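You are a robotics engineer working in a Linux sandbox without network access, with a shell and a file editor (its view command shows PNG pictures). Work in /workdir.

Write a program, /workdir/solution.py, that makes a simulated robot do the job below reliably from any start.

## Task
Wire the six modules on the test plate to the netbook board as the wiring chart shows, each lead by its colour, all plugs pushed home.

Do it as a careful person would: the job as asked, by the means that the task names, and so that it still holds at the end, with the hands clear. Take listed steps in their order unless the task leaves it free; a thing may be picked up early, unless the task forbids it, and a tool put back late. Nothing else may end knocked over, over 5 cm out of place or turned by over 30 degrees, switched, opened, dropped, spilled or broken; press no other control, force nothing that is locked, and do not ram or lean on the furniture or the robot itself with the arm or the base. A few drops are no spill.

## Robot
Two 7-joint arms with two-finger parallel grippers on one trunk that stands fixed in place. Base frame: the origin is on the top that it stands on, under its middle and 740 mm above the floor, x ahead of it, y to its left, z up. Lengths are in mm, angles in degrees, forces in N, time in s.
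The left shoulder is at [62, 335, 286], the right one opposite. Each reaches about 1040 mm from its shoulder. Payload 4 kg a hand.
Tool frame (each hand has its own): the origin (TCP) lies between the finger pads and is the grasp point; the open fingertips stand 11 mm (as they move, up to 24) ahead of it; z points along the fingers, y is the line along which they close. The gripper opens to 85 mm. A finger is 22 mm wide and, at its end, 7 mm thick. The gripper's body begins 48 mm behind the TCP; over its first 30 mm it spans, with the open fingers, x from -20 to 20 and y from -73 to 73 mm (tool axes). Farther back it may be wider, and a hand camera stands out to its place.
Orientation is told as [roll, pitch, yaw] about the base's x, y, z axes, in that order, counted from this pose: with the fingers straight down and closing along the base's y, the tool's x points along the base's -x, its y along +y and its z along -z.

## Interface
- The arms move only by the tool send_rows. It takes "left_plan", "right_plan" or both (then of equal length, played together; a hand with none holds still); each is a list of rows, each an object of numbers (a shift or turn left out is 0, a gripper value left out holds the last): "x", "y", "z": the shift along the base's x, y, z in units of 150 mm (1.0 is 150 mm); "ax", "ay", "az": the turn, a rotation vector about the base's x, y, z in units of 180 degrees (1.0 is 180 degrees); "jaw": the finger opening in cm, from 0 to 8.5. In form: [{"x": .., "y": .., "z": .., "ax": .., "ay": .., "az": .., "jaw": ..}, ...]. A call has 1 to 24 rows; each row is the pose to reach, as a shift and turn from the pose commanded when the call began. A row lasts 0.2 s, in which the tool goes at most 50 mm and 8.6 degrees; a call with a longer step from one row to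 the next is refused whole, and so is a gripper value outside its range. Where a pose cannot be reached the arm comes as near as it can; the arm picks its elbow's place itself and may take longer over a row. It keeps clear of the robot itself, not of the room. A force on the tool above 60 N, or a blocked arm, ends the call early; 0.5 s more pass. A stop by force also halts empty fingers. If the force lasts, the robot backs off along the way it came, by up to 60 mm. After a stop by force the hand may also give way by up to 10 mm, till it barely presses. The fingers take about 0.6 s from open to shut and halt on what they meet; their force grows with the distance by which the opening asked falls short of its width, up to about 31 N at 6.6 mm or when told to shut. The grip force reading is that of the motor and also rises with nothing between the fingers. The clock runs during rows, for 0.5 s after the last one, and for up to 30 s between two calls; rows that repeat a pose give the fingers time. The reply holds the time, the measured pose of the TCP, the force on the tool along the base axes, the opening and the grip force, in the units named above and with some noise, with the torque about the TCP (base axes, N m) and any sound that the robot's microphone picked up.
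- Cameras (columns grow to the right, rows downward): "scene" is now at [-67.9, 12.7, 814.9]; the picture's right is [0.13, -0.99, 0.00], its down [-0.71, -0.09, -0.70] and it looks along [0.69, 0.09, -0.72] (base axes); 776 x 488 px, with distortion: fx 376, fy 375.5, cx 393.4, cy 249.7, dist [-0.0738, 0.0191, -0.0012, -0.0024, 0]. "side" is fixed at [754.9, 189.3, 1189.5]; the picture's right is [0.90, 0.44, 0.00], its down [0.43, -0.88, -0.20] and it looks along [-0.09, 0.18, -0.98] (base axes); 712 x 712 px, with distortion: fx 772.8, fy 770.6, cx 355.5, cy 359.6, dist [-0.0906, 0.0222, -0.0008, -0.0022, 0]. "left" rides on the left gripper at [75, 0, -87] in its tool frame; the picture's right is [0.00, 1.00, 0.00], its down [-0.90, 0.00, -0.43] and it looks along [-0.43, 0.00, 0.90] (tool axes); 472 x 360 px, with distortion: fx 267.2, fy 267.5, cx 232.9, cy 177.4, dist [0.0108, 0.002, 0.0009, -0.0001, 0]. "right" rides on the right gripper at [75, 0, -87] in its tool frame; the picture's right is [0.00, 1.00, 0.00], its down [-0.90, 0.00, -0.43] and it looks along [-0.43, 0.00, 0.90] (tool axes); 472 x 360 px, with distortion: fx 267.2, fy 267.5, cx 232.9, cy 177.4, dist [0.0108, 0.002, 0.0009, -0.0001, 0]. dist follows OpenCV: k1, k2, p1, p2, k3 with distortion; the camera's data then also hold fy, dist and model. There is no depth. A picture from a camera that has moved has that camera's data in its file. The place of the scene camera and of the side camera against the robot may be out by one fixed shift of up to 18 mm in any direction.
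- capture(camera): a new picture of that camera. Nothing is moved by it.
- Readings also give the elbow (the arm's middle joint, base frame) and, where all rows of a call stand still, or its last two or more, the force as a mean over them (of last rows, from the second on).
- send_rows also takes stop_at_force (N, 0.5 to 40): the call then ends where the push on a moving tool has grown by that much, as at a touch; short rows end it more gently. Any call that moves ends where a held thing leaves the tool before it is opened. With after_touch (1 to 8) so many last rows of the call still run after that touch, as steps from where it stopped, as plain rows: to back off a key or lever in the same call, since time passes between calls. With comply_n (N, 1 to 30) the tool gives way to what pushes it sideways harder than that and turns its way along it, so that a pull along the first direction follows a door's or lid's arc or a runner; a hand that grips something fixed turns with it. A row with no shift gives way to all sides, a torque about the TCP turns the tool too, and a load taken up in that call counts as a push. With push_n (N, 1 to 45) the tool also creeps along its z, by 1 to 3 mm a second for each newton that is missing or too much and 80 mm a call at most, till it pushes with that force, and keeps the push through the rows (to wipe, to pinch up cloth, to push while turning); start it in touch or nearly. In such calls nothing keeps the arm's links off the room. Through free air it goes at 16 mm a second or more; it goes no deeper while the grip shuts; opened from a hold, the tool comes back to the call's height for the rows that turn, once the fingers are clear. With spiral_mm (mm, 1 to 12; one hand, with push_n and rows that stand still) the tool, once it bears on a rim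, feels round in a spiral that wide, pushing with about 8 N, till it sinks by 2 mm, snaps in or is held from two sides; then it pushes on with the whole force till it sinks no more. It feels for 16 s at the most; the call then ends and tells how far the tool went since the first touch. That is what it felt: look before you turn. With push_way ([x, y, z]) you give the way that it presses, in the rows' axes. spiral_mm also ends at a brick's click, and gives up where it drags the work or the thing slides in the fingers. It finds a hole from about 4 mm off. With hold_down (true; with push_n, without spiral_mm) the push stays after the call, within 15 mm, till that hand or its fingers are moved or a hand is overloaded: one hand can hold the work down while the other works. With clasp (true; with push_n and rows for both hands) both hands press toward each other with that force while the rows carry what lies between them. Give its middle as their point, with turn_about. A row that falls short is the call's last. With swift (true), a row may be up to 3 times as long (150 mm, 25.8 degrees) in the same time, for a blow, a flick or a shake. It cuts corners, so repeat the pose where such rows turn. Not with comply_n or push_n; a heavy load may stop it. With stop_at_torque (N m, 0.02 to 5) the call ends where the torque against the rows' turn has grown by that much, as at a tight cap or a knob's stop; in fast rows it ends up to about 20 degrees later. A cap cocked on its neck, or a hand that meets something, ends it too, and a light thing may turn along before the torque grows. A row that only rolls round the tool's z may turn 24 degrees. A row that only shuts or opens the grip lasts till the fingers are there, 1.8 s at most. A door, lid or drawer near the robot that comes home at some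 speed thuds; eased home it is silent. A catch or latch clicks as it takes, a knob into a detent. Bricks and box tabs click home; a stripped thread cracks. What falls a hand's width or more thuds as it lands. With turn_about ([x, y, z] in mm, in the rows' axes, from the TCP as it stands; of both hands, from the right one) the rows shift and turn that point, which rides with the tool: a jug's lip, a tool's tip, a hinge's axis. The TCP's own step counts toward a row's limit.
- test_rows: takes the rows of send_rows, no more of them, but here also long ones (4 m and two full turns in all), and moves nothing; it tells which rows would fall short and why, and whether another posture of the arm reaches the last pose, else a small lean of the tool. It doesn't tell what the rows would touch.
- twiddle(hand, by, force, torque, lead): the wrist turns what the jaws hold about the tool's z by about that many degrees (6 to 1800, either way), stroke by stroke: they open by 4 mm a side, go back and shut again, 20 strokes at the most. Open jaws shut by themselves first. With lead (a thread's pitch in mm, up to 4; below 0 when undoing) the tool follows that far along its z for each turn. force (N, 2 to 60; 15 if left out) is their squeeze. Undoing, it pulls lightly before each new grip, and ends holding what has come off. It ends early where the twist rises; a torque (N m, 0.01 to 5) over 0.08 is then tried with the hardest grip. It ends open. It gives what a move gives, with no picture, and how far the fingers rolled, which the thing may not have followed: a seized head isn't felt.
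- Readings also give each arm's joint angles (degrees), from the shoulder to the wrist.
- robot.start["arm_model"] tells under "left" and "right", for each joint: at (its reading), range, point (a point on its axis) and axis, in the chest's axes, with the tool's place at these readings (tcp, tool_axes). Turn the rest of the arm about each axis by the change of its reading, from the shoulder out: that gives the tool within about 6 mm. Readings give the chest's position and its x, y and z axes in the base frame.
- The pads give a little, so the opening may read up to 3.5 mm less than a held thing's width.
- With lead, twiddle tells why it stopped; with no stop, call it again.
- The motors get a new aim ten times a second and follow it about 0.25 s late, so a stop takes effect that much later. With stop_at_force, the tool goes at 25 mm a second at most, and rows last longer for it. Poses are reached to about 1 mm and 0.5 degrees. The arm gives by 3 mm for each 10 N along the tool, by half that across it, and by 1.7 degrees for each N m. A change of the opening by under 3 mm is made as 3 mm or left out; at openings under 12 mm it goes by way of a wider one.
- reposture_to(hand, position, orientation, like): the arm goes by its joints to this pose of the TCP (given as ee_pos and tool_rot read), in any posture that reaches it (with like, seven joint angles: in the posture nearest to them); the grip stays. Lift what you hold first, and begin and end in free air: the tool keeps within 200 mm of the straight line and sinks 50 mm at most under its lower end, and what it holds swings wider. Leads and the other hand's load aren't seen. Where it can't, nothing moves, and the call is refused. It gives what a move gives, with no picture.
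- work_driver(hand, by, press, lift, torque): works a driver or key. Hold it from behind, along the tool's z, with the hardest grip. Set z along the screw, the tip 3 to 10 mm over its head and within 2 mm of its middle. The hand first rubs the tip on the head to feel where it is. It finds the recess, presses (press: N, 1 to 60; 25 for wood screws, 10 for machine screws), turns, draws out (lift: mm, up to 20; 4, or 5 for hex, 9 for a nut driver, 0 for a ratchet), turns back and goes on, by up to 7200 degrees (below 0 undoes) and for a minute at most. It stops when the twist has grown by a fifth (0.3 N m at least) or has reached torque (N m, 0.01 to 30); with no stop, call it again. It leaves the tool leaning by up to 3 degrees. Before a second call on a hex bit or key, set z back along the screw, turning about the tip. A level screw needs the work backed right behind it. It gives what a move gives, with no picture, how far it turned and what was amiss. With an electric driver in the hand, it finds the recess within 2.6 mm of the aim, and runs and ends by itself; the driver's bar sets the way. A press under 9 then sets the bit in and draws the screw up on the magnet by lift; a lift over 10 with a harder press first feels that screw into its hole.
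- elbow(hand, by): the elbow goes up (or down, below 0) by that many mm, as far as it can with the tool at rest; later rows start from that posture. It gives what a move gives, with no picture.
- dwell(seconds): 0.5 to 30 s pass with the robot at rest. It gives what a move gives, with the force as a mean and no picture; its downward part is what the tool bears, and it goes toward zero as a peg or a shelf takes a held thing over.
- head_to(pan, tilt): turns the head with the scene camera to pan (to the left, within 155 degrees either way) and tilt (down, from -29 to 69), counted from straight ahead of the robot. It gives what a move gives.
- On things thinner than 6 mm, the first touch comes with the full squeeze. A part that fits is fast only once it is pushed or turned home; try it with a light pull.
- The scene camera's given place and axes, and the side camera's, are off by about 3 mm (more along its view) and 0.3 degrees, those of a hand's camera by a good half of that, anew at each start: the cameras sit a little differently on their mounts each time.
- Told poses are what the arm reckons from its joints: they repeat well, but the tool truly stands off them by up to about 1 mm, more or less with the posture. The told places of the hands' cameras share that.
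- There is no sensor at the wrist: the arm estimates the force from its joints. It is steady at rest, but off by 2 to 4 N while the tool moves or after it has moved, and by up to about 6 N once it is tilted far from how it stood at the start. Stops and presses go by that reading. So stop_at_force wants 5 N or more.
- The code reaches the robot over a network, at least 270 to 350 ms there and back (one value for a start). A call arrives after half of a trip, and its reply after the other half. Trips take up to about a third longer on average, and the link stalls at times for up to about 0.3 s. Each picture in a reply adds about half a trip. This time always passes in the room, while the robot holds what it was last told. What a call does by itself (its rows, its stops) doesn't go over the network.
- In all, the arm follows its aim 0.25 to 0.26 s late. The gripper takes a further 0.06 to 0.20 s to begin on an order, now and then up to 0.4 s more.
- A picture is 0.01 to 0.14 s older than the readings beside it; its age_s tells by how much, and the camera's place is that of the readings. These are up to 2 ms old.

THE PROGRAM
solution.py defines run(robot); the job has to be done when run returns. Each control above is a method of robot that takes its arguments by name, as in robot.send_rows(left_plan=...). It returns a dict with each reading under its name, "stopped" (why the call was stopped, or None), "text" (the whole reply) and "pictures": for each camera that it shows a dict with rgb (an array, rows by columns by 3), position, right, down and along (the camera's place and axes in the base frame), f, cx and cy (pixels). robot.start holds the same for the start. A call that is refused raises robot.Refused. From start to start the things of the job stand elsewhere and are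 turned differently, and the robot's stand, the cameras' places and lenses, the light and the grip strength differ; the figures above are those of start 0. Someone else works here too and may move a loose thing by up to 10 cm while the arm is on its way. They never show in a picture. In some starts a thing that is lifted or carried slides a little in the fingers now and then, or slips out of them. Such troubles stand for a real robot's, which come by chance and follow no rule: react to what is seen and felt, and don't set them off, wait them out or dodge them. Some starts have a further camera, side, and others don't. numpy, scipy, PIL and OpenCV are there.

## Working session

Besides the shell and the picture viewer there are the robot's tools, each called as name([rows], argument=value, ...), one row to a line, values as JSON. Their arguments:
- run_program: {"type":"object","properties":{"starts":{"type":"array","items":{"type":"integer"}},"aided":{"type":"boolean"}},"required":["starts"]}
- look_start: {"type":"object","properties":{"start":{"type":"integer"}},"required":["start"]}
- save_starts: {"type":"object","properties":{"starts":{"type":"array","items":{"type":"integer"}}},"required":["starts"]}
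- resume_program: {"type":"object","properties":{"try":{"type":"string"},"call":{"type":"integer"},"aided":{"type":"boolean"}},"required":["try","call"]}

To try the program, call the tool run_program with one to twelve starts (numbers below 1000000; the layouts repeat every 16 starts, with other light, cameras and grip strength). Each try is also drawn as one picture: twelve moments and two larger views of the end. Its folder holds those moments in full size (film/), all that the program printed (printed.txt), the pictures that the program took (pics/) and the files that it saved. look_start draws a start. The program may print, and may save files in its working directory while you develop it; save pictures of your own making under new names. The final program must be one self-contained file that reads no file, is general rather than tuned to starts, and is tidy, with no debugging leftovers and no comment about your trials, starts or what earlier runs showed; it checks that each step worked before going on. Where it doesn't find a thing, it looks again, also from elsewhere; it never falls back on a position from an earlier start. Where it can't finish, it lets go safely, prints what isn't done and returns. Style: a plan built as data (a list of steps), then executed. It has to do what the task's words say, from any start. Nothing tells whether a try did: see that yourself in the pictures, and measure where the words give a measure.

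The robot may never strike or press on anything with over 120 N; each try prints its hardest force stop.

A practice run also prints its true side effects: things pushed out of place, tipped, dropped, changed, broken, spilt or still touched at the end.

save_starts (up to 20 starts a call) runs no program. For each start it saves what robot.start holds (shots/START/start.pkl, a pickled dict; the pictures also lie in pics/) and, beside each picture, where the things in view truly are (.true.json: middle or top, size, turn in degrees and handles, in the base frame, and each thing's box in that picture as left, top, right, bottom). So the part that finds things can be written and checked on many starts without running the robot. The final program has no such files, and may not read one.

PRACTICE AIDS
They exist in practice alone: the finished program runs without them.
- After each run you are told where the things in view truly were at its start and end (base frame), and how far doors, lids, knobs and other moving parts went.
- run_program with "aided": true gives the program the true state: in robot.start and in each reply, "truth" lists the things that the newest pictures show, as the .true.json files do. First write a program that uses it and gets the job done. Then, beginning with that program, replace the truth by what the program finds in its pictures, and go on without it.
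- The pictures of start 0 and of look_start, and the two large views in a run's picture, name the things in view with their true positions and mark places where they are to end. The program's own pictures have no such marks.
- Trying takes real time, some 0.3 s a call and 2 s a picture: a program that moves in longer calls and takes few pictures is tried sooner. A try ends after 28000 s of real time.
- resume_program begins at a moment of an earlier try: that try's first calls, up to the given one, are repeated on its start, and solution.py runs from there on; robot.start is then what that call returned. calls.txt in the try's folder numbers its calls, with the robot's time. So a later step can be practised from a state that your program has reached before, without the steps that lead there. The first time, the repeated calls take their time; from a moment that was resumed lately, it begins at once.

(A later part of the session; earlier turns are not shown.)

```bash
cd /workdir && cat src/e_job.py
```

```text
# ---------------------------------------------------------------- the work

PUSH_TOUCH, PUSH_SLIDE, PUSH_FEEL, PUSH_MOST = 3, 6, 14, 38    # N: at a touch, sliding, trying a hole, and in one
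GIVE = 0.55                                                     # mm that the arm gives for each N
SEARCH_LINES, SEARCH_WIDTH = (0, 2, -2, 4, -4, 6, -6, 8), 4.5   # where the tip feels for the hole, off the socket's middle
PIVOT = 1.4                                                     # degrees that a plug has turned in the fingers, per mm at its tip
HANG = 215                                                      # how far a lead hangs down from the hand
HOME = Pose(np.array([-30, 0, 260]), 225, 0)
HEAD_PANS = (20, 50, -15, 80, -50)                              # where the head looks for the plate, try by try
CHART_VIEWS = ((-60, 85, 275), (20, 65, 290), (-100, 40, 300), (60, 30, 300))


def aloft(place):
    """A place at the height where a plug lies that has fallen on the plate."""
    return np.append(place[:2], BOARD_TOP)


class Job:
    def __init__(self, robot):
        self.robot, self.arm, self.room = robot, Arm(robot), Room()
        self.attempt, self.plate_known = 0, False
        self.free_ends, self.laid_anew = {}, set()      # where half-wired leads should end; those that were trailed twice

    def seated_ends(self, colour):
        return [name for name in self.room.wiring[colour] if name in self.room.seated]

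    def kind(self, colour):
        return SOCKETS[self.room.wiring[colour][0]].kind

    def planner(self, colour):
        return Planner(self.arm, self.room, colour)

    # -- moving

    def move(self, target, choices, jaw=None, speed=200, rules=(lambda pose: True,)):
        """Goes to a pose by a clear way, under the first rule that leaves one; a choice is a list of poses to pass near."""
        arm = self.arm
        for allowed, vias in product(rules, choices):
            for path in Router(arm, self.room, arm.jaw if jaw is None else jaw, allowed).ways(vias, target):
                return arm.steer(path, speed, jaw)
        raise Trouble("no clear way")

    def travel(self, target, jaw=None, speed=200):
        """Takes the empty hand to a pose, over the top if it is far."""
        start, target = self.arm.pose, self.arm.unwound(target)
        first, last = (pose.shifted(UP * max(190 - pose.place[2], 0)) for pose in (start, target))
        middle = Pose((first.place + last.place) / 2, (first.heading + last.heading) / 2, -10)
        direct = norm(target.place - start.place) < 140 or min(start.place[2], target.place[2]) > 150
        self.move(target, [[]] * bool(direct) + [[first, last], [first, middle, last]], jaw, speed)

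    def recentre(self):
        self.travel(HOME)
        self.arm.unwind()

    def let_go(self):
        """Sets down what the hand holds, and takes the hand up into the open."""
        arm = self.arm
        if arm.jaw == 0:
            router, pose = Router(arm, self.room, 30), arm.pose
            while arm.gap > 1.5 and (router.margins(pose.shifted(-UP * 10), arm.posture(pose))[:4] > [0, 5, 12, 12]).all():
                pose = pose.shifted(-UP * 10)
            arm.go(pose, speed=80)
            arm.go(jaw=arm.gap + 14, rest=4)
        if arm.pose.place[2] < 150:
            arm.go(arm.pose.shifted(UP * 30 - 40 * arm.pose.axes[:, 2]), speed=70)
        self.travel(HOME)
        arm.unwind(always=True)

    def recover(self):
        """Lets go and gets the hand clear; where a way is blocked, tries again from higher up and in the usual posture."""
        for rise in (0, 40, 80) if self.plate_known else ():
            with suppress(Trouble, self.robot.Refused):
                self.arm.go(self.arm.pose.shifted(UP * rise), speed=60)
                if rise and self.arm.jaw and self.arm.pose.place[2] > 220:
                    self.arm.unwind(always=True)
            with suppress(Trouble, self.robot.Refused):
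                return self.let_go()

    def handiest(self, options):
        """The first of some lists of poses that is easy for the arm, or else the least hard."""
        def ease(poses):
            router = Router(self.arm, self.room, 85)
            return min(25, *(router.margins(pose, self.arm.posture(pose)).min() for pose in map(self.arm.unwound, poses)))

        return max(options, key=ease)

    def view_from(self, pose):
        """A picture from a pose; when a step is tried again, from a little elsewhere."""
        if self.attempt:
            pose, = self.handiest([pose.shifted(reach * way(100 * self.attempt) + UP * reach / 3)] for reach in (24, -24, 0))
        self.travel(pose, jaw=85)
        return self.arm.look()

    # -- finding things

    def find_plate(self):
        arm = self.arm
        arm.use_frame(Frame())
        arm.go(arm.pose.shifted(UP * max(320 - arm.pose.place[2], 0)))
        picture = self.robot.start["pictures"]["scene"]
        if self.attempt:
            self.robot.head_to(pan=HEAD_PANS[self.attempt - 1], tilt=45)
            picture = self.robot.capture(camera="scene")["pictures"]["scene"]
        arm.use_frame(Frame(*find_board(View(picture, arm.frame, on_hand=False), (550, 0), (550, 900))))
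        arm.go(arm.unwound(Pose(np.array([-30, 20, 320]), 270, -10)))
        arm.use_frame(arm.frame.moved(*find_board(arm.look(), (0, 0), 250)))
        self.plate_known = True

    def read_chart(self):
        self.arm.go(Pose(np.array(CHART_VIEWS[self.attempt]), 270, -58))
        self.room.chart, self.room.wiring = read_chart(self.arm.look())
        self.recentre()

    def calibrate(self):
        middle = UP * SOCKET_TOP
        views = [self.view_from(Pose.viewing(middle + [x, 0, 0], 235, heading, lean, 12))
                 for x, heading, lean in ((-50, 270, -15), (50, 270, 5), (0, 270, 30), (0, 180, -15), (-30, 90, 0), (0, 180, 15))]
        frame, self.arm.mount = register(views, self.arm.frame)
        self.arm.use_frame(frame)

    def survey_bench(self):
        for side in (1, -1):
            self.survey(side, COLOURS[0])

    def note_leads(self, view, middle, half):
        """Notes where leads lie on the bare bench."""
        grid = level_grid(middle, half, 1, 3)
        rgb, seen = view.sample(grid), view.shows(grid) & self.room.free_in(view)(grid)
        for colour in COLOURS:
            if self.room.seated & set(self.room.wiring[colour]):
                self.room.lying.pop(colour, None)
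                continue
            there = ((colour_share(rgb, colour, 0.3) > 0.6) & seen).astype(np.uint8)
            _, labels, stats, _ = cv2.connectedComponentsWithStats(there)
            there &= (stats[:, cv2.CC_STAT_AREA] > 120)[labels]
            depth = cv2.distanceTransform(there, cv2.DIST_L2, 3)
            ridge = (depth > 0) & (depth >= cv2.dilate(depth, np.ones((3, 3))))
            radius = np.where(depth[ridge] > 4.5, depth[ridge] - 0.7, 1.8)
            balls = np.column_stack([grid[ridge][:, :2], np.minimum(radius, 4), radius])[::2]
            old = self.room.lying.get(colour, np.zeros((0, 4)))
            unseen = ~(view.shows(old[:, :3]) & (abs(old[:, :2] - middle[:2]) < half).all(1))
            self.room.lying[colour] = np.vstack([old[unseen], balls])

    def survey(self, side, colour):
        """Looks over the bench on one side of the plate; gives the plugs of a colour that lie there."""
        middle = np.array([285 * side, 45, 0])
        view = self.view_from(Pose.viewing(middle, 350, 180, -20 if side > 0 else -10, 15))
        self.note_leads(view, middle, (135, 250))
        return spot_plugs([view], colour, self.kind(colour), middle, (135, 250), [5], self.room.free_in(view))

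    def look_near(self, place, colour):
        """The plugs of a colour round a place on the bench, or round a place above it, wherever they lie."""
        outward = bearing(place) + 180
        pose, = self.handiest([Pose.viewing(place, 290, outward + swing, lean, 10)]
                              for swing in (0, 40, -40, 80, -80) for lean in (-20, 0, -40))
        view = self.view_from(pose)
        self.note_leads(view, place, 130)
        allowed = anywhere if place[2] > PLATE_TOP else self.room.free_in(view)
        return spot_plugs([view], colour, self.kind(colour), place, 130, [place[2]], allowed)

    def search(self, colour):
        """The loose plugs of a colour, look by look: first where its lead was last seen, then all over."""
        side = 1 if self.room.lying.get(colour, np.zeros((0, 4)))[:, 0].sum() >= 0 else -1
        yield self.survey(side, colour)
        yield self.survey(-side, colour)
        for place in product((-90, 90), (-90, 90)):
            yield self.look_near(aloft(place), colour)

    def close_poses(self, plug, grip):
        return self.handiest([Pose.viewing(plug.middle, 200, grip.pose.heading + swing, lean, -2).shifted(side * way(plug.heading + 90))
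                              for side in (35, -35)] for swing in (0, 25, -25) for lean in (grip.pose.lean, -42, -25))

    def measure(self, plug, colour, grip):
        """A plug's pose from two close views."""
        kind = self.kind(colour)
        views = [self.view_from(pose) for pose in self.close_poses(plug, grip)]
        self.note_leads(views[1], plug.middle, 60)
        found = spot_plugs(views, colour, kind, plug.middle, 50, (4, 8, 13, 19, 26), anywhere)
        if not found:
            raise Trouble("the plug is not where it was seen")
        guess = min(found, key=lambda other: norm(other.middle - plug.middle))
        fits = [fit_plug(views, colour, kind, guess._replace(roll=roll)) for roll in ((0, 90) if kind == "flat" else (0,))]
        plug, misfit = min(fits, key=lambda fit: fit[1])
        print("   fit", colour, plug.middle.round(1), np.round(plug[1:], 1), round(misfit, 3))
        if misfit > 0.33:
            raise Trouble("what was seen is not shaped like a plug")
        rest = ground(plug.middle) + (SHAPES[kind].wide if abs(plug.roll) > 45 else SHAPES[kind].thick) / 2
        if abs(plug.middle[2] - rest) < 3.5 and abs(plug.pitch) < 12:
            plug = plug._replace(middle=plug.middle * [1, 1, 0] + UP * rest, pitch=0)
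        return plug

    # -- picking a plug up

    def grasp(self, grip):
        self.travel(grip.pose.shifted(UP * 30), jaw=grip.jaw, speed=120)
        self.arm.go(grip.pose.shifted(UP * 4), speed=70)
        self.arm.settle(grip.pose, grip.middle)
        self.close_on(grip)

    def close_on(self, grip):
        self.arm.go(jaw=0, rest=4)
        self.check_hold(grip)

    def check_hold(self, grip):
        if abs(self.arm.gap - grip.width) > 2:
            raise Trouble("the plug is not in the fingers")

    # -- putting a plug in

    def push(self, grip, idle, rim=np.inf):
        """Pushes the held plug down, yielding to side forces, till it snaps in or stalls.

        Gives how deep the tip got, and whether it is in the hole."""
        arm, touched, log = self.arm, np.inf, []
        while True:
            depth, force = SOCKET_TOP - arm.placed(grip.tip)[2], arm.force - idle
            log.append(f"{depth:.1f}/{force[2]:.0f}")
            if force[2] > PUSH_TOUCH:
                touched = min(touched, depth)
            entered = "snap" in arm.sounds or depth > min(touched + 1, rim + 2.5)
            if "snap" in arm.sounds or depth > 24 or force[2] > (PUSH_MOST if entered else PUSH_FEEL):
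                print("   push", *log[3 * (len(log) > 6):], force.round(), arm.placed(grip.tip)[:2].round(1), entered, "snap" in arm.sounds)
                return depth, entered
            aside = GIVE * force * [1, 1, 0] * (touched < np.inf)
            arm.go(arm.pose.shifted(aside - UP * 2.5), speed=30, slack=40)

    def find_hole(self, grip, colour, entry):
        """Pushes the held plug into the socket under it; where the tip meets the rim, slides it to and fro.

        A tip that is off its place has mostly turned in the fingers, so the hand leans to make up for that."""
        def is_clear(lean):
            return any(other == entry for _, other in plan.entries(entry.socket, grip._replace(slant=lean)))

        arm, plan, idle = self.arm, self.planner(colour), self.arm.force
        rim, entered = self.push(grip, idle)
        for index, along in enumerate(SEARCH_LINES):
            if entered:
                return
            lean = next(filter(is_clear, grip.slant + PIVOT * along * np.array([1, 0.5])), grip.slant)
            height = arm.pose.at(grip.tip)[2] + GIVE * ((arm.force - idle)[2] - PUSH_SLIDE)
            tip = mouth(entry.socket) * [1, 1, 0] + along * way(entry.heading) + UP * height
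            line = arm.unwound(Pose.putting(grip.tip, tip, entry.heading, lean))
            side = SEARCH_WIDTH * way(entry.heading + 90) * (-1) ** index
            arm.go(line, speed=30, slack=40)
            arm.go(line.shifted(side), line.shifted(-side), line, speed=6, slack=40)
            depth, entered = self.push(grip, idle, rim)
            rim = min(rim, depth)
        if not entered:
            raise Trouble("the plug does not find the hole")

    def insert(self, grip, colour, entry):
        """Pushes the held plug home; if it sticks half way, takes it afresh and pushes again."""
        def upright(height):
            return arm.unwound(Pose.putting(grip.tip, mouth(entry.socket) + UP * height, entry.heading, grip.slant))

        arm = self.arm
        arm.settle(upright(11), grip.tip)
        self.check_hold(grip)
        arm.sounds = ""
        self.note("hover", colour, grip)
        self.find_hole(grip, colour, entry)
        for regrip in range(3):
            arm.go(arm.actual, speed=40, slack=40)
            home = "snap" in arm.sounds
            arm.go(jaw=grip.width + 10, rest=3)
            if home or regrip == 2:
                break
            arm.settle(upright(-4), grip.tip)
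            self.close_on(grip)
            self.push(grip, arm.force, -np.inf)
        if home:
            self.room.seated.add(entry.socket)
        arm.go(arm.pose.shifted(-70 * arm.pose.axes[:, 2]), speed=70)
        if not home:
            raise Trouble("the plug does not go home")

    def unplug(self, colour, cable_heading):
        """Pulls out the end of a lead that is in, best from the side opposite its cable; gives the grip on it."""
        arm, plan, (socket,) = self.arm, self.planner(colour), self.seated_ends(colour)
        grips = [plain_grip(plan.kind, slant, play=10) for slant in SLANTS]
        grip, entry = chosen((cost + (grip.slant - SLANTS[0]) / 10 + (wrap(entry.heading - cable_heading) / 40) ** 2, (grip, entry))
                             for grip in grips for cost, entry in plan.entries(socket, grip))
        pose = plan.upright(grip, mouth(socket) + UP * (SEATED - SOCKET_TOP - BODY / 2 - SHAPES[plan.kind].tip), entry.heading)
        self.room.trail = np.zeros((0, 3))
        self.travel(pose.shifted(UP * 60), jaw=grip.jaw, speed=120)
        arm.settle(pose, grip.middle)
        self.close_on(grip)
        arm.go(pose.shifted(UP * 45), speed=20, slack=40)
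        self.room.seated.remove(socket)
        return grip

    # -- the two ends of a lead

    def carry(self, toward, target):
        """Draws a lead up by the held plug, toward where it lies, and takes it, hanging, to a pose."""
        def away(pose):
            return min(norm((pose.place - end)[:2]) for end in (start, target.place))

        def off_bench(pose):
            return pose.place[2] > min(away(pose) * 1.4, height - 45) - 30

        def over_cables(pose):
            in_reach = tall[tall[:, 2] + 15 > pose.place[2] - HANG]
            return off_bench(pose) and (away(pose) < 30 or level_gap(in_reach, pose.place + 30 * way(pose.heading)) > 45)

        start, tall, height = self.arm.pose.place, self.room.tall(), 340 if self.room.seated else 290
        lifted = Pose(np.append((start + toward)[:2], height), self.arm.pose.heading, -20)
        over = target._replace(place=np.append(target.place[:2] * 0.9, height - 15))
        middle = Pose((lifted.place + over.place) / 2, (lifted.heading + over.heading) / 2, 0)
        self.move(target, [[lifted, over], [lifted, middle, over]], speed=150, rules=(over_cables, off_bench))

    def lay_aside(self, colour, grip, toward):
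        """Lays the held lead out on the bare bench."""
        arm, path = self.arm, self.planner(colour).aside(grip)
        print("   aside", path[-1])
        self.carry(toward, path[0])
        arm.go(path[0], speed=80, rest=5)
        arm.go(*path[1:], speed=80)
        arm.go(jaw=grip.width + 14, rest=3)
        arm.go(arm.pose.shifted(UP * 50), speed=80)
        self.room.lying[colour] = balls_at([pose.place * [1, 1, 0] for pose in path], 2)

    def seat_first(self, colour, grip, toward):
        """Takes the held plug to a socket of its lead, so that the other end trails on the bench, and pushes it home."""
        arm, plan = self.arm, self.planner(colour)
        lay = plan.lay(grip)[1]
        print("   ", lay)
        if lay is None:
            self.lay_aside(colour, grip, toward)
            return
        path = plan.lay_path(grip, lay)
        try:
            self.carry(toward, path[0])
        except Trouble:
            self.check_hold(grip)
            self.lay_aside(colour, grip, toward * (arm.pose.place[2] < 150))
            return
        arm.go(path[0], speed=80, rest=5)
        arm.go(*path[1:], speed=80)
        self.free_ends[colour] = landing(lay).middle
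        self.insert(grip, colour, lay.entry)
        self.room.trail = trailing(lay.entry.socket, self.free_ends[colour])

    def first_end(self, colour):
        self.recentre()
        for plugs in self.search(colour):
            plan = self.planner(colour)
            cost, choice = best((cost, (plug, grip)) for plug in plugs for cost, grip in [plan.first(plug)])
            if cost < np.inf:
                break
        else:
            raise Trouble("no plug of the lead is seen where it can be gripped")
        with self.room.trying(choice[0].middle):
            plug = self.measure(choice[0], colour, choice[1])
            grip = chosen([self.planner(colour).first(plug)])
            print("   grip skew", round(wrap(grip.pose.heading - plug.heading - 180)), "slant", grip.slant)
            self.grasp(grip)
            self.note("picked", colour, grip)
            self.arm.go(self.arm.pose.shifted(UP * 50 - way(plug.heading) * 15), speed=100)
            self.seat_first(colour, grip, -110 * way(plug.heading))
        if not self.seated_ends(colour):
            raise Trouble("the lead had to be laid elsewhere first")

    def trailing_end(self, colour, first, socket):
        """The plug that trails from a first socket, with a grip for it; None if it is not to be had."""
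        place = self.free_ends.setdefault(colour, aloft(mouth(socket)))
        for place in (place, aloft((2 * place + mouth(first)) / 3)):
            plugs = [plug for plug in self.look_near(place, colour) if 45 < norm((plug.middle - mouth(first))[:2]) < CABLE + 45]
            plan = self.planner(colour)
            cost, choice = best((cost, (plug, way_in[0])) for plug in plugs
                                for cost, way_in in [plan.second(plug, first, socket)] if cost < np.inf)
            if choice:
                return choice
        return None

    def lay_anew(self, colour, first):
        """Takes the first end out and trails the lead again; if the cable may be round a finger, lays it aside instead."""
        place = self.free_ends.pop(colour)
        self.room.failures.append(place)
        cable_heading = bearing(place - mouth(first))
        grip = self.unplug(colour, cable_heading)
        self.laid_anew ^= {colour}
        if colour in self.laid_anew and abs(wrap(self.arm.pose.heading - cable_heading)) < 70:
            self.seat_first(colour, grip, np.zeros(3))
        else:
            self.lay_aside(colour, grip, np.zeros(3))

    def second_end(self, colour):
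        first, socket = sorted(self.room.wiring[colour], key=lambda name: name not in self.room.seated)
        choice = self.trailing_end(colour, first, socket)
        if choice is None:
            print("   lay anew")
            self.lay_anew(colour, first)
            raise Trouble("the free end had to be laid out anew")
        self.room.trail = trailing(first, choice[0].middle)
        with self.room.trying(choice[0].middle):
            plug = self.measure(choice[0], colour, choice[1])
            grip, entry = chosen([self.planner(colour).second(plug, first, socket)])
            print("   laid r", norm((plug.middle - mouth(first))[:2]).round(), "skew", round(wrap(grip.pose.heading - plug.heading - 180)), "slant", grip.slant, entry)
            self.grasp(grip)
        self.note("picked", colour, grip)
        self.room.trail = np.zeros((0, 3))
        try:
            self.bring_over(grip, first, entry)
            self.insert(grip, colour, entry)
            del self.free_ends[colour]
        except Trouble:
            self.free_ends[colour] = aloft(self.arm.pose.place)
            raise

    def bring_over(self, grip, first, entry):
        """Takes the held plug from the bench to its socket, and keeps the cable from the first socket slack."""
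        def tip_at(share):
            return foot + share * across + UP * (20 + np.sqrt(max(120 ** 2 - norm(share * across) ** 2, 35 ** 2)))

        def upright(tip):
            return arm.unwound(Pose.putting(grip.tip, tip, entry.heading, grip.slant))

        arm = self.arm
        foot, across = mouth(first) * [1, 1, 0], mouth(entry.socket) - mouth(first)
        out = way(bearing(arm.pose.place - foot))
        arm.go(arm.pose.shifted(UP * 50 - out * 25), speed=80)
        over = upright(tip_at(1))
        vias = [Pose.putting(grip.middle, foot + 80 * out + UP * 140, arm.pose.heading, -20),
                Pose.putting(grip.middle, foot + 0.25 * across + UP * 150, over.heading, -5), upright(tip_at(0.6))]
        most = max(175, *(cable_needed(first, grip, pose) + 4 for pose in (arm.pose, over)))
        self.move(over, [vias], speed=130, rules=[lambda pose: cable_needed(first, grip, pose) < most])
        arm.go(upright(mouth(entry.socket) + UP * 18), speed=80)

    def effort(self, colour, after=()):
        """What it will cost to wire a lead once some others are wired; at most as much as a detour."""
        if self.seated_ends(colour):
            return 0
        room = copy(self.room)
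        room.seated = room.seated.union(*(room.wiring[other] for other in after))
        room.lying = {other: balls for other, balls in room.lying.items() if other not in after}
        return min(Planner(self.arm, room, colour).lay(plain_grip(self.kind(colour), SLANTS[0]))[0], DETOUR)

    def has_room(self, colour):
        return self.effort(colour) < DETOUR

    def wire(self, colour):
        if not self.seated_ends(colour):
            self.first_end(colour)
        if len(self.seated_ends(colour)) == 1:
            self.second_end(colour)

    # -- checking

    def inspect(self):
        """Looks the plate over from two sides; a socket that shows bare has lost its plug."""
        for x, heading, lean in ((0, 270, 15), (-30, 90, 10)):
            view = self.view_from(Pose.viewing(UP * SOCKET_TOP + [x, 0, 0], 260, heading, lean, 12))
            empty = {name for name in self.room.seated if is_bare(view, name)}
            if empty:
                print("   EMPTY", empty)
            self.room.seated -= empty
```

```bash
cd /workdir && cat src/f_run.py dev.py e4.py e7.py sim.py w8.py w10.py build.sh
```

```text
# ---------------------------------------------------------------- the plan

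Step = namedtuple("Step", "words action tries arguments ready", defaults=((), lambda job: True))
ROUNDS = 3

PREPARATION = [
    Step("find the plate", Job.find_plate, 1 + len(HEAD_PANS)),
    Step("read the chart", Job.read_chart, len(CHART_VIEWS)),
    Step("measure the sockets", Job.calibrate, 4),
    Step("look the bench over", Job.survey_bench, 3),
]
INSPECTION = [Step("look the plugs over", Job.inspect, 3)]


def wiring_plan(job):
    """Flat plugs leave the hand the least choice, so they go first, in the easiest order; then the rest, front to back."""
    def strain(order):
        return sum(effort(colour, frozenset(order[:index])) ** 2 for index, colour in enumerate(order))

    effort = lru_cache(job.effort)
    colours = sorted(job.room.wiring, key=lambda colour: [SOCKETS[name].y for name in reversed(job.room.wiring[colour])])
    flat = min(permutations(colour for colour in colours if job.kind(colour) == "flat"), key=strain)
    return [Step(f"wire the {colour} lead", Job.wire, 8, (colour,), Job.has_room)
            for colour in [*flat, *(colour for colour in colours if colour not in flat)]]


def carry_out(job, step):
    """Carries a step out, and lets go and tries again where it fails; gives whether it is done."""
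    job.room.failures.clear()
    for job.attempt in range(step.tries):
        try:
            step.action(job, *step.arguments)
            return True
        except (Trouble, job.robot.Refused) as trouble:
            print(f"Trying to {step.words}: {trouble}")
            job.recover()
    return False


def execute(job, plan):
    """Carries a plan out; a step that is not ready lets later ones go first."""
    waiting = list(plan)
    while waiting:
        step = next((step for step in waiting if step.ready(job, *step.arguments)), waiting[0])
        waiting.remove(step)
        carry_out(job, step)


def run(robot):
    job = Job(robot)
    for step in PREPARATION:
        if not carry_out(job, step):
            print(f"Not done: could not {step.words}; nothing is wired.")
            return
    for _ in range(ROUNDS):
        execute(job, wiring_plan(job))
        execute(job, INSPECTION)
        if job.room.seated == set(SOCKETS):
            break
    job.recover()
    for colour, pair in job.room.wiring.items():
        for socket in set(pair) - job.room.seated:
            print(f"Not done: the {colour} lead is not in {socket}.")


# ---------------- dev hooks
import pickle
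VERB=[1];np.set_printoptions(suppress=True)
_go=Arm.go
def go(self,*a,**k):
    try: _go(self,*a,**k)
    finally:
        r=self.reply;p=self.actual;el=self.frame.inside(r['left_elbow'],np.eye(3))[0]
        ex=[l for l in r['text'].split('\n') if not l.startswith(('left_','right_','clock','chest','head ','left joints','right joints'))]
        odd=[l for l in ex if l.strip() and 'snap' not in l]
        (VERB[0] or odd) and print(f"t={r['clock']} {p.place.round(1)} h{p.heading:.0f} l{p.lean:.0f} e{(p.place-self.pose.place).round(1)} f{self.force.round(0)} g{self.gap} q567{np.round(r['left_joint angles'][4:]).astype(int)} sw{self.chain.swing(self.angles):.0f}",r['stopped'] or '',*ex)
Arm.go=go
def note(self,tag,col,grip,cam='left'):
    print('   at',tag,self.arm.reply['clock'],'gap',self.arm.gap)
    if 'truth' not in self.robot.start: return
    try: d=self.robot.capture(camera=cam)
    except self.robot.Refused: return
    place,axes=self.arm.frame.inside(*self.arm.told())
    for t in d.get('truth',[]):
        if t['name']==col+' plug':
            c=(self.arm.frame.inside(t['centre'],np.eye(3))[0]-place)@axes
            e=(c-grip.middle)@turn('y',grip.slant)-UP*SHAPES[self.kind(col)].tip/2
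            if norm(e)<30: print('   NOTE',tag,e.round(1),'tilt',t['tilt'],'yaw',round(t['yaw']-45))
Job.note=note
def setup(robot):
    J=Job(robot);J.find_plate();J.read_chart();print(J.room.chart,J.room.wiring);J.calibrate()
    print('FRAME',J.arm.frame.origin.round(2),Rotation.from_matrix(J.arm.frame.axes).as_euler('xyz',degrees=True).round(2),J.arm.mount.round(2))
    return J
_tidy=Arm.tidy
def tidy(self,**k):
    a=self.reply;_tidy(self,**k);b=self.reply
    if a is not b and VERB[0]: print('TIDY',a['clock'],b['clock'],np.round(a['left_joint angles']),np.round(b['left_joint angles']),np.round(self.told()[0]-self.aim[0],1))
Arm.tidy=tidy
def quick(robot):
    J=Job(robot);arm=J.arm;arm.use_frame(Frame((624.49,394.13,-.2),turn('z',45.06)));arm.mount=np.array([-0.63,0.21,0.72,-0.26,0.02,0])
    J.room.chart=np.array([-13,207,1.25]);J.room.wiring={'red': ('CHARGER', 'B'), 'orange': ('DRIVE', 'F'), 'yellow': ('FAN', 'A'), 'green': ('SPEAKER', 'E'), 'blue': ('TOUCHPAD', 'C'), 'white': ('CAMERA','D')}
    arm.go(arm.pose.shifted(UP * max(320 - arm.pose.place[2], 0)));arm.go(arm.unwound(Pose(np.array([-30, 20, 320]), 270, -10)));J.recentre()
    return J
def truth(J,col,S,tag,cam='side'):
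    d=J.robot.capture(camera=cam);o=[]
    for t in d.get('truth',[]):
        if t['name']==col+' plug':
            c=J.arm.frame.inside(t['centre'],np.eye(3))[0]
            o.append((c[2],f"{c.round()} r{norm((c-S)[:2]):.0f} b{bearing(c-S)%360:.0f} yaw{t['yaw']-45:.0f} tilt{t['tilt']}"))
    print(tag,d.get('taken'),min(o)[1] if o else None)
def resumed(robot,frame=((624.42,394.02,-.31),45.02),mount=(-0.22,0.02,0.99,-0.27,-0.07,0.02),chart=(-13,207,1.25)):
    if 'arm_model' not in robot.start: robot.start['arm_model']=MODEL;robot.start['chest position']=CHEST
    J=Job(robot);arm=J.arm;arm.use_frame(Frame(frame[0],turn('z',frame[1])));arm.mount=np.array(mount);arm.jaw=min(85,arm.gap) if robot.start['left_grasp_force']<10 else 0
    J.room.chart=np.array(chart);J.room.wiring={'red': ('CHARGER', 'B'), 'orange': ('DRIVE', 'F'), 'yellow': ('FAN', 'A'), 'green': ('SPEAKER', 'E'), 'blue': ('TOUCHPAD', 'C'), 'white': ('CAMERA','D')}
    return J
MODEL={'left': {'at': [-31.05, 22.71, 11.12, 82.15, -4.42, 75.54, -137.55], 'range': [[-175.0, 175.0], [-126.0, 126.0], [-175.0, 175.0], [2.0, 145.0], [-175.0, 175.0], [-117.0, 117.0], [-175.0, 175.0]], 'point': [[60.0, 330.0, -128.3], [57.2, 334.6, 0.0], [123.5, 382.0, 194.1], [197.3, 419.1, 387.7], [350.5, 550.5, 335.3], [426.3, 619.6, 308.8], [426.5, 619.5, 141.4]], 'axis': [[0.0, 0.0, -1.0], [-0.5158, 0.8567, 0.0], [0.3308, 0.1992, 0.9225], [-0.6586, 0.7488, 0.0745], [0.7147, 0.6534, -0.2493], [-0.6748, 0.738, -0.0002], [0.0004, 0.0001, -1.0]], 'slides': [False, False, False, False, False, False, False], 'tcp': [426.6, 619.5, -0.7], 'tool_axes': [[-1.0, 0.0003, -0.0004], [0.0003, 1.0, 0.0001], [0.0004, 0.0001, -1.0]]}, 'right': {'at': [-29.7, 26.95, -42.91, 91.34, 19.24, 69.3, 162.94], 'range': [[-175.0, 175.0], [-126.0, 126.0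], [-175.0, 175.0], [2.0, 145.0], [-175.0, 175.0], [-117.0, 117.0], [-175.0, 175.0]], 'point': [[60.0, -330.0, -128.3], [57.3, -334.7, 0.0], [137.0, -387.4, 187.6], [218.8, -428.7, 377.1], [404.3, -365.8, 305.5], [499.0, -336.7, 268.2], [499.1, -336.5, 100.7]], 'axis': [[0.0, 0.0, 1.0], [0.4954, 0.8686, 0.0], [-0.3936, 0.2245, -0.8914], [-0.1643, 0.9369, 0.3085], [-0.895, -0.2731, 0.3527], [-0.2918, 0.9565, 0.0003], [-0.0006, -0.0005, 1.0]], 'slides': [False, False, False, False, False, False, False], 'tcp': [499.1, -336.4, -41.3], 'tool_axes': [[-1.0, 0.0016, -0.0006], [0.0016, 1.0, 0.0005], [0.0006, 0.0005, -1.0]]}}
CHEST=[-0.4, 0.4, 285.9]
import sys,traceback
real_run=run
_execute=carry_out
def carry_out(job,step):
    print('==',step.words,job.arm.reply['clock']);ok=_execute(job,step);JOB[0]=job
    if step.action is Job.calibrate: J=job;print(J.room.chart);print('FRAME',J.arm.frame.origin.round(2),Rotation.from_matrix(J.arm.frame.axes).as_euler('xyz',degrees=True).round(2),J.arm.mount.round(2))
    return ok
JOB=[None];TROUBLES=[]
_recover=Job.recover
def recover(self):
    e=sys.exc_info()[1]
    if e: TROUBLES.append(f"{self.arm.reply['clock']:.0f}:{str(e)[:40]}");print('TROUBLE',self.arm.reply['clock'],' < '.join(x.name for x in traceback.extract_tb(e.__traceback__)[::-1][:6]),self.arm.pose.place.round(),round(self.arm.pose.heading),round(self.arm.pose.lean),'gap',self.arm.gap)
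    if e:
        a=self.arm;pickle.dump(dict(reply={k:v for k,v in a.reply.items() if k!='pictures'},aim=a.aim,pose=tuple(a.pose),frame=(a.frame.origin,a.frame.axes),jaw=a.jaw,mount=a.mount,room=self.room.__dict__,move=MOVE[:],model=self.robot.start['arm_model'],chest=self.robot.start['chest position']),open(f"trouble_{a.reply['clock']:.0f}.pkl",'wb'))
    _recover(self)
Job.recover=recover
MOVE=[];_move=Job.move
def move(self,target,choices,*a,**k):
    MOVE[:]=[tuple(target),[[tuple(p) for p in c] for c in choices]];_move(self,target,choices,*a,**k)
Job.move=move
def run(robot):
    out=sys.stdout;sys.stdout=open('log.txt','w',buffering=1)
    try: main(robot);res='END '+(str(len(JOB[0].room.seated)) if JOB[0] else '')+' '+' | '.join(TROUBLES)
    except Exception as e:
        traceback.print_exc(file=sys.stdout);res=repr(e)+' '+' < '.join(x.name for x in traceback.extract_tb(e.__traceback__)[::-1][:5])
    sys.stdout=out;print(res[:300])
def main(robot):
    VERB[0]=0;real_run(robot)
# fault injection: drops and pivots
RNG=[None];FAULT={};ARMED=[None]
_steer=Arm.steer
def steer(self,poses,speed=200,jaw=None):
    if ARMED[0]:
        ARMED[0]=None;path=list(between([self.pose,*poses],20,6));k=int(RNG[0].uniform(.1,1)*len(path))+1
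        _steer(self,path[:k],speed,jaw);print('INJECT drop at',self.pose.place.round(),round(self.pose.heading),round(self.pose.lean),self.reply['clock'])
        self.go(jaw=self.gap+10,rest=5);self.go(jaw=0,rest=3);raise Trouble('injected drop')
    _steer(self,poses,speed,jaw)
Arm.steer=steer
NOW=[None,None]
_fe,_se,_ca,_bo,_gr=Job.first_end,Job.second_end,Job.carry,Job.bring_over,Job.grasp
def fe(s,c): NOW[:]=c,1;_fe(s,c)
def se(s,c): NOW[:]=c,2;_se(s,c)
def take(kind):
    if FAULT.get(NOW[0])==kind+str(NOW[1]): FAULT.pop(NOW[0]);return True
def ca(s,*a): ARMED[0]=NOW[1]==1 and take('drop');_ca(s,*a)
def bo(s,*a): ARMED[0]=take('drop');_bo(s,*a)
_in=Job.insert
def ins(s,grip,c,e):
    if take('pivot'):
        th=RNG[0].choice([-1,1])*RNG[0].uniform(7,13);pv=grip.middle-6*plug_axis(grip.slant);print('INJECT pivot',round(th))
        grip=grip._replace(slant=grip.slant-th,tip=pv+turn('y',-th)@(grip.tip-pv))
    _in(s,grip,c,e)
Job.first_end,Job.second_end,Job.carry,Job.bring_over,Job.insert=fe,se,ca,bo,ins
def main(robot):
    VERB[0]=0;RNG[0]=np.random.default_rng(int(abs(robot.start['left_ee_pos'][0])*1000))
    FAULT.update(zip(COLOURS,RNG[0].permutation(KINDS)));print(FAULT);real_run(robot)
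KINDS=['drop1','drop1','drop2','drop2','pivot1','pivot2']
# offline dry run of the planning and routing over the layouts, with stand-ins for vision and contact
from fake import *
import sys,time,traceback,io,contextlib
exec(open('dev.py').read());VERB[0]=0
Job.note=lambda *a,**k:None
from charts import *
LAY=pickle.load(open('layouts.pkl','rb'))
class Sim(Job):
    def view_from(s,pose): s.travel(pose,jaw=85)
    def check_hold(s,g): pass
    def insert(s,g,c,e):
        LAND[0]=LAST[0];Job.insert(s,g,c,e)
    def note_leads(s,*a): s.room.lying={c:np.vstack([balls_at(np.linspace(v[0].middle,v[1].middle,40)*[1,1,.4],2)]+[balls_at([p.middle+way(p.heading)*k for k in (-8,0,8)],SHAPES[s.kind(c)].wide/2) for p in v]) for c,v in s.plugs.items() if len(v)==2}
    def measure(s,plug,colour,grip):
        for p in s.close_poses(plug,grip): s.view_from(p)
        return plug
    def grasp(s,grip):
        s.travel(grip.pose.shifted(UP*30),jaw=grip.jaw,speed=120);s.arm.go(grip.pose,speed=70);s.arm.jaw=0
    def push(s,grip,idle,rim=0): s.arm.go(s.arm.pose.shifted(-UP*20));s.arm.sounds='snap';return 9,True
    def close_on(s,grip): s.arm.jaw=0
import lib,os
LAND=[0];LAST=[0];_l=lib.landing
def ld(lay): LAST[0]=_l(lay);return LAST[0]
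lib.landing=ld;lib.is_bare=lambda *a:False
ASIDE=[];UNPLUG=os.environ.get('UNPLUG')
def one(n,seed):
    rng=np.random.default_rng(seed*100+n);r=Fake(n);J=Sim(r);J.plate_known=True;arm=J.arm;arm.use_frame(Frame((624.49,394.13,-.2),turn('z',45.06)))
    J.room.wiring={'red': ('CHARGER', 'B'), 'orange': ('DRIVE', 'F'), 'yellow': ('FAN', 'A'), 'green': ('SPEAKER', 'E'), 'blue': ('TOUCHPAD', 'C'), 'white': ('CAMERA','D')}
    J.plugs={c:[lying(a,bearing(a-b),J.kind(c)),lying(b,bearing(b-a),J.kind(c))] for c,(a,b) in LAY[n].items()}
    tips=np.array([p.middle+way(p.heading)*20 for v in J.plugs.values() for p in v])
    while 1:
        J.room.chart=np.array([rng.uniform(-90,110),rng.uniform(184,300),rng.uniform(-15,15)])
        if J.room.chart_gap(tips).min()>5 and J.room.chart[1]-abs(np.sin(np.radians(J.room.chart[2])))*210>165: break
    if seed==0 and n in CHARTS: J.room.chart=np.array(CHARTS[n])+rng.normal(0,[2,2,.3])
    lib.spot_plugs=lambda v,c,k,m,h,*a:[p for p in J.plugs[c] if (abs(p.middle-m)[:2]<h).all()]
    arm.go(arm.pose.shifted(UP * max(320 - arm.pose.place[2], 0)));arm.go(arm.unwound(Pose(np.array([-30, 20, 320]), 270, -10)));J.recentre();J.note_leads()
    print('chart',J.room.chart.round())
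    plan=wiring_plan(J);ASIDE.append("".join(x.arguments[0][0] for x in plan))
    while plan:
        step=next((x for x in plan if x.ready(J,*x.arguments)),None)
        if step is None: ASIDE.append('notready');step=plan[0]
        elif step is not plan[0]: ASIDE.append('later:'+plan[0].arguments[0])
        plan.remove(step);col=step.arguments[0];J.room.failures.clear()
        print('==',col)
        for k in range(3):
            try: J.first_end(col);break
            except Trouble as e:
                if 'elsewhere' not in str(e) or k==2: raise
                ASIDE.append(col);J.plugs[col]=[lying(arm.pose.at(-UP*0)-way(arm.pose.heading)*0,arm.pose.heading+180,J.kind(col))];J.recover()
        if UNPLUG: J.lay_anew(col,J.seated_ends(col)[0]);J.room.failures=[];J.seated_ends(col) or print("ASIDE AFTER UNPLUG")
        for k in range(3):
            p=LAND[0];J.plugs[col]=[lying(p.middle+rng.normal(0,6,3),p.heading+rng.normal(0,8),J.kind(col))];J.note_leads()
            try: J.second_end(col);break
            except Trouble as e:
                if 'anew' not in str(e) or k==2: raise
                ASIDE.append('anew:'+col);J.recover()
    J.inspect();J.recover()
    return r.t
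if __name__=='__main__':
  seed=int(sys.argv[1])
  for n in map(int,sys.argv[2:]):
    f=io.StringIO();t=time.time()
    try:
        with contextlib.redirect_stdout(f): T=one(n,seed)
        res=f'ok {T:.0f}s cpu {time.time()-t:.0f} {ASIDE}';ASIDE.clear()
    except Exception as e:
        res='FAIL '+repr(e)+' '+' < '.join(f'{x.name}:{x.lineno}' for x in traceback.extract_tb(e.__traceback__)[::-1][:4])
    L=[l for l in f.getvalue().split('\n') if 'dev' not in l and l]
    open(f'/tmp/sim{n}.txt','w').write(f.getvalue())
    print(n,res,'' if res[0]=='o' else L[0]+' '+[l for l in L if '==' in l][-1]+L[-1][:120],flush=True)
from sim import *
def mk(n):
    r=Fake(n);J=Sim(r);arm=J.arm;arm.use_frame(Frame((624.49,394.13,-.2),turn('z',45.06)))
    J.room.wiring=W={'red': ('CHARGER', 'B'), 'orange': ('DRIVE', 'F'), 'yellow': ('FAN', 'A'), 'green': ('SPEAKER', 'E'), 'blue': ('TOUCHPAD', 'C'), 'white': ('CAMERA','D')}
    J.plugs={c:[lying(a,bearing(a-b),J.kind(c)),lying(b,bearing(b-a),J.kind(c))] for c,(a,b) in LAY[n].items()};J.room.chart=np.array(CHARTS[n],float);J.note_leads();return J
if __name__=='__main__':
  for n,done,c in ((12,[],'orange'),(12,['blue','white'],'orange'),(12,['blue'],'white'),(10,['blue'],'white'),(4,['orange','blue'],'white')):
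    J=mk(n);W=J.room.wiring
    J.room.seated={s for d in done for s in W[d]};[J.room.lying.pop(d) for d in done]
    P=J.planner(c);g=plain_grip('flat',32);print('==',n,done,c)
    for s in W[c]: print('  entries',s,{sl:[(e.heading,round(float(x),1)) for x,e in P.entries(s,plain_grip('flat',sl))] for sl in SLANTS})
    R=sorted([(x+P.picking_up(l),x,l) for x,l in P.trails(g) if x<9],key=lambda t:t[0])[:4]
    for t,x,l in R:
        pl=landing(l);s,=set(W[c])-{l.entry.socket};x2,ch=P.second(pl,l.entry.socket,s)
        print('  ',l.entry,l.trail,round(t,1),'lay',round(x,1),'second',round(x2,1),ch and (ch[0].slant,round(wrap(ch[0].pose.heading-pl.heading-180)),ch[0].jaw,ch[1].heading),pl.middle.round())
from w8 import *
import lib
for n in (14,10):
  J=mk(n)
  for c,v in J.plugs.items():
    if v[0].middle[0]<0: continue
    for pl in v:
        print(n,c,pl.middle.round(),round(pl.heading))
        for sl in (32,44,65,90,115,135):
          o=[]
          for sk in (0,10,20,30,40,50):
            r=[]
            for s in (sk,-sk):
              g=grip_for(pl,J.kind(c),sl,s);p=J.arm.unwound(g.pose);po=J.arm.posture(p)
              if po.margin>5: r.append(round(J.room.room_for(p,g.jaw,po,J.arm.shoulder)))
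            o.append(max(r) if r else '.')
          if set(o)!={'.'}: print('     ',sl,*o)
for n in sorted(CHARTS):
    J=mk(n);o=[]
    for sl in SLANTS:
        p=J.planner('white').upright(plain_grip('flat',sl),mouth('CAMERA')-UP*9,270);o.append(round(J.room.room_for(p,27,J.arm.posture(p),J.arm.shoulder)))
    print(n,o,end=' | ')
#!/bin/bash
# build.sh [extra run file]: lib.py = all parts; solution.py = parts + extra
cd /workdir; cat src/[a-f]_*.py > lib.py; cat lib.py $1 > solution.py
```

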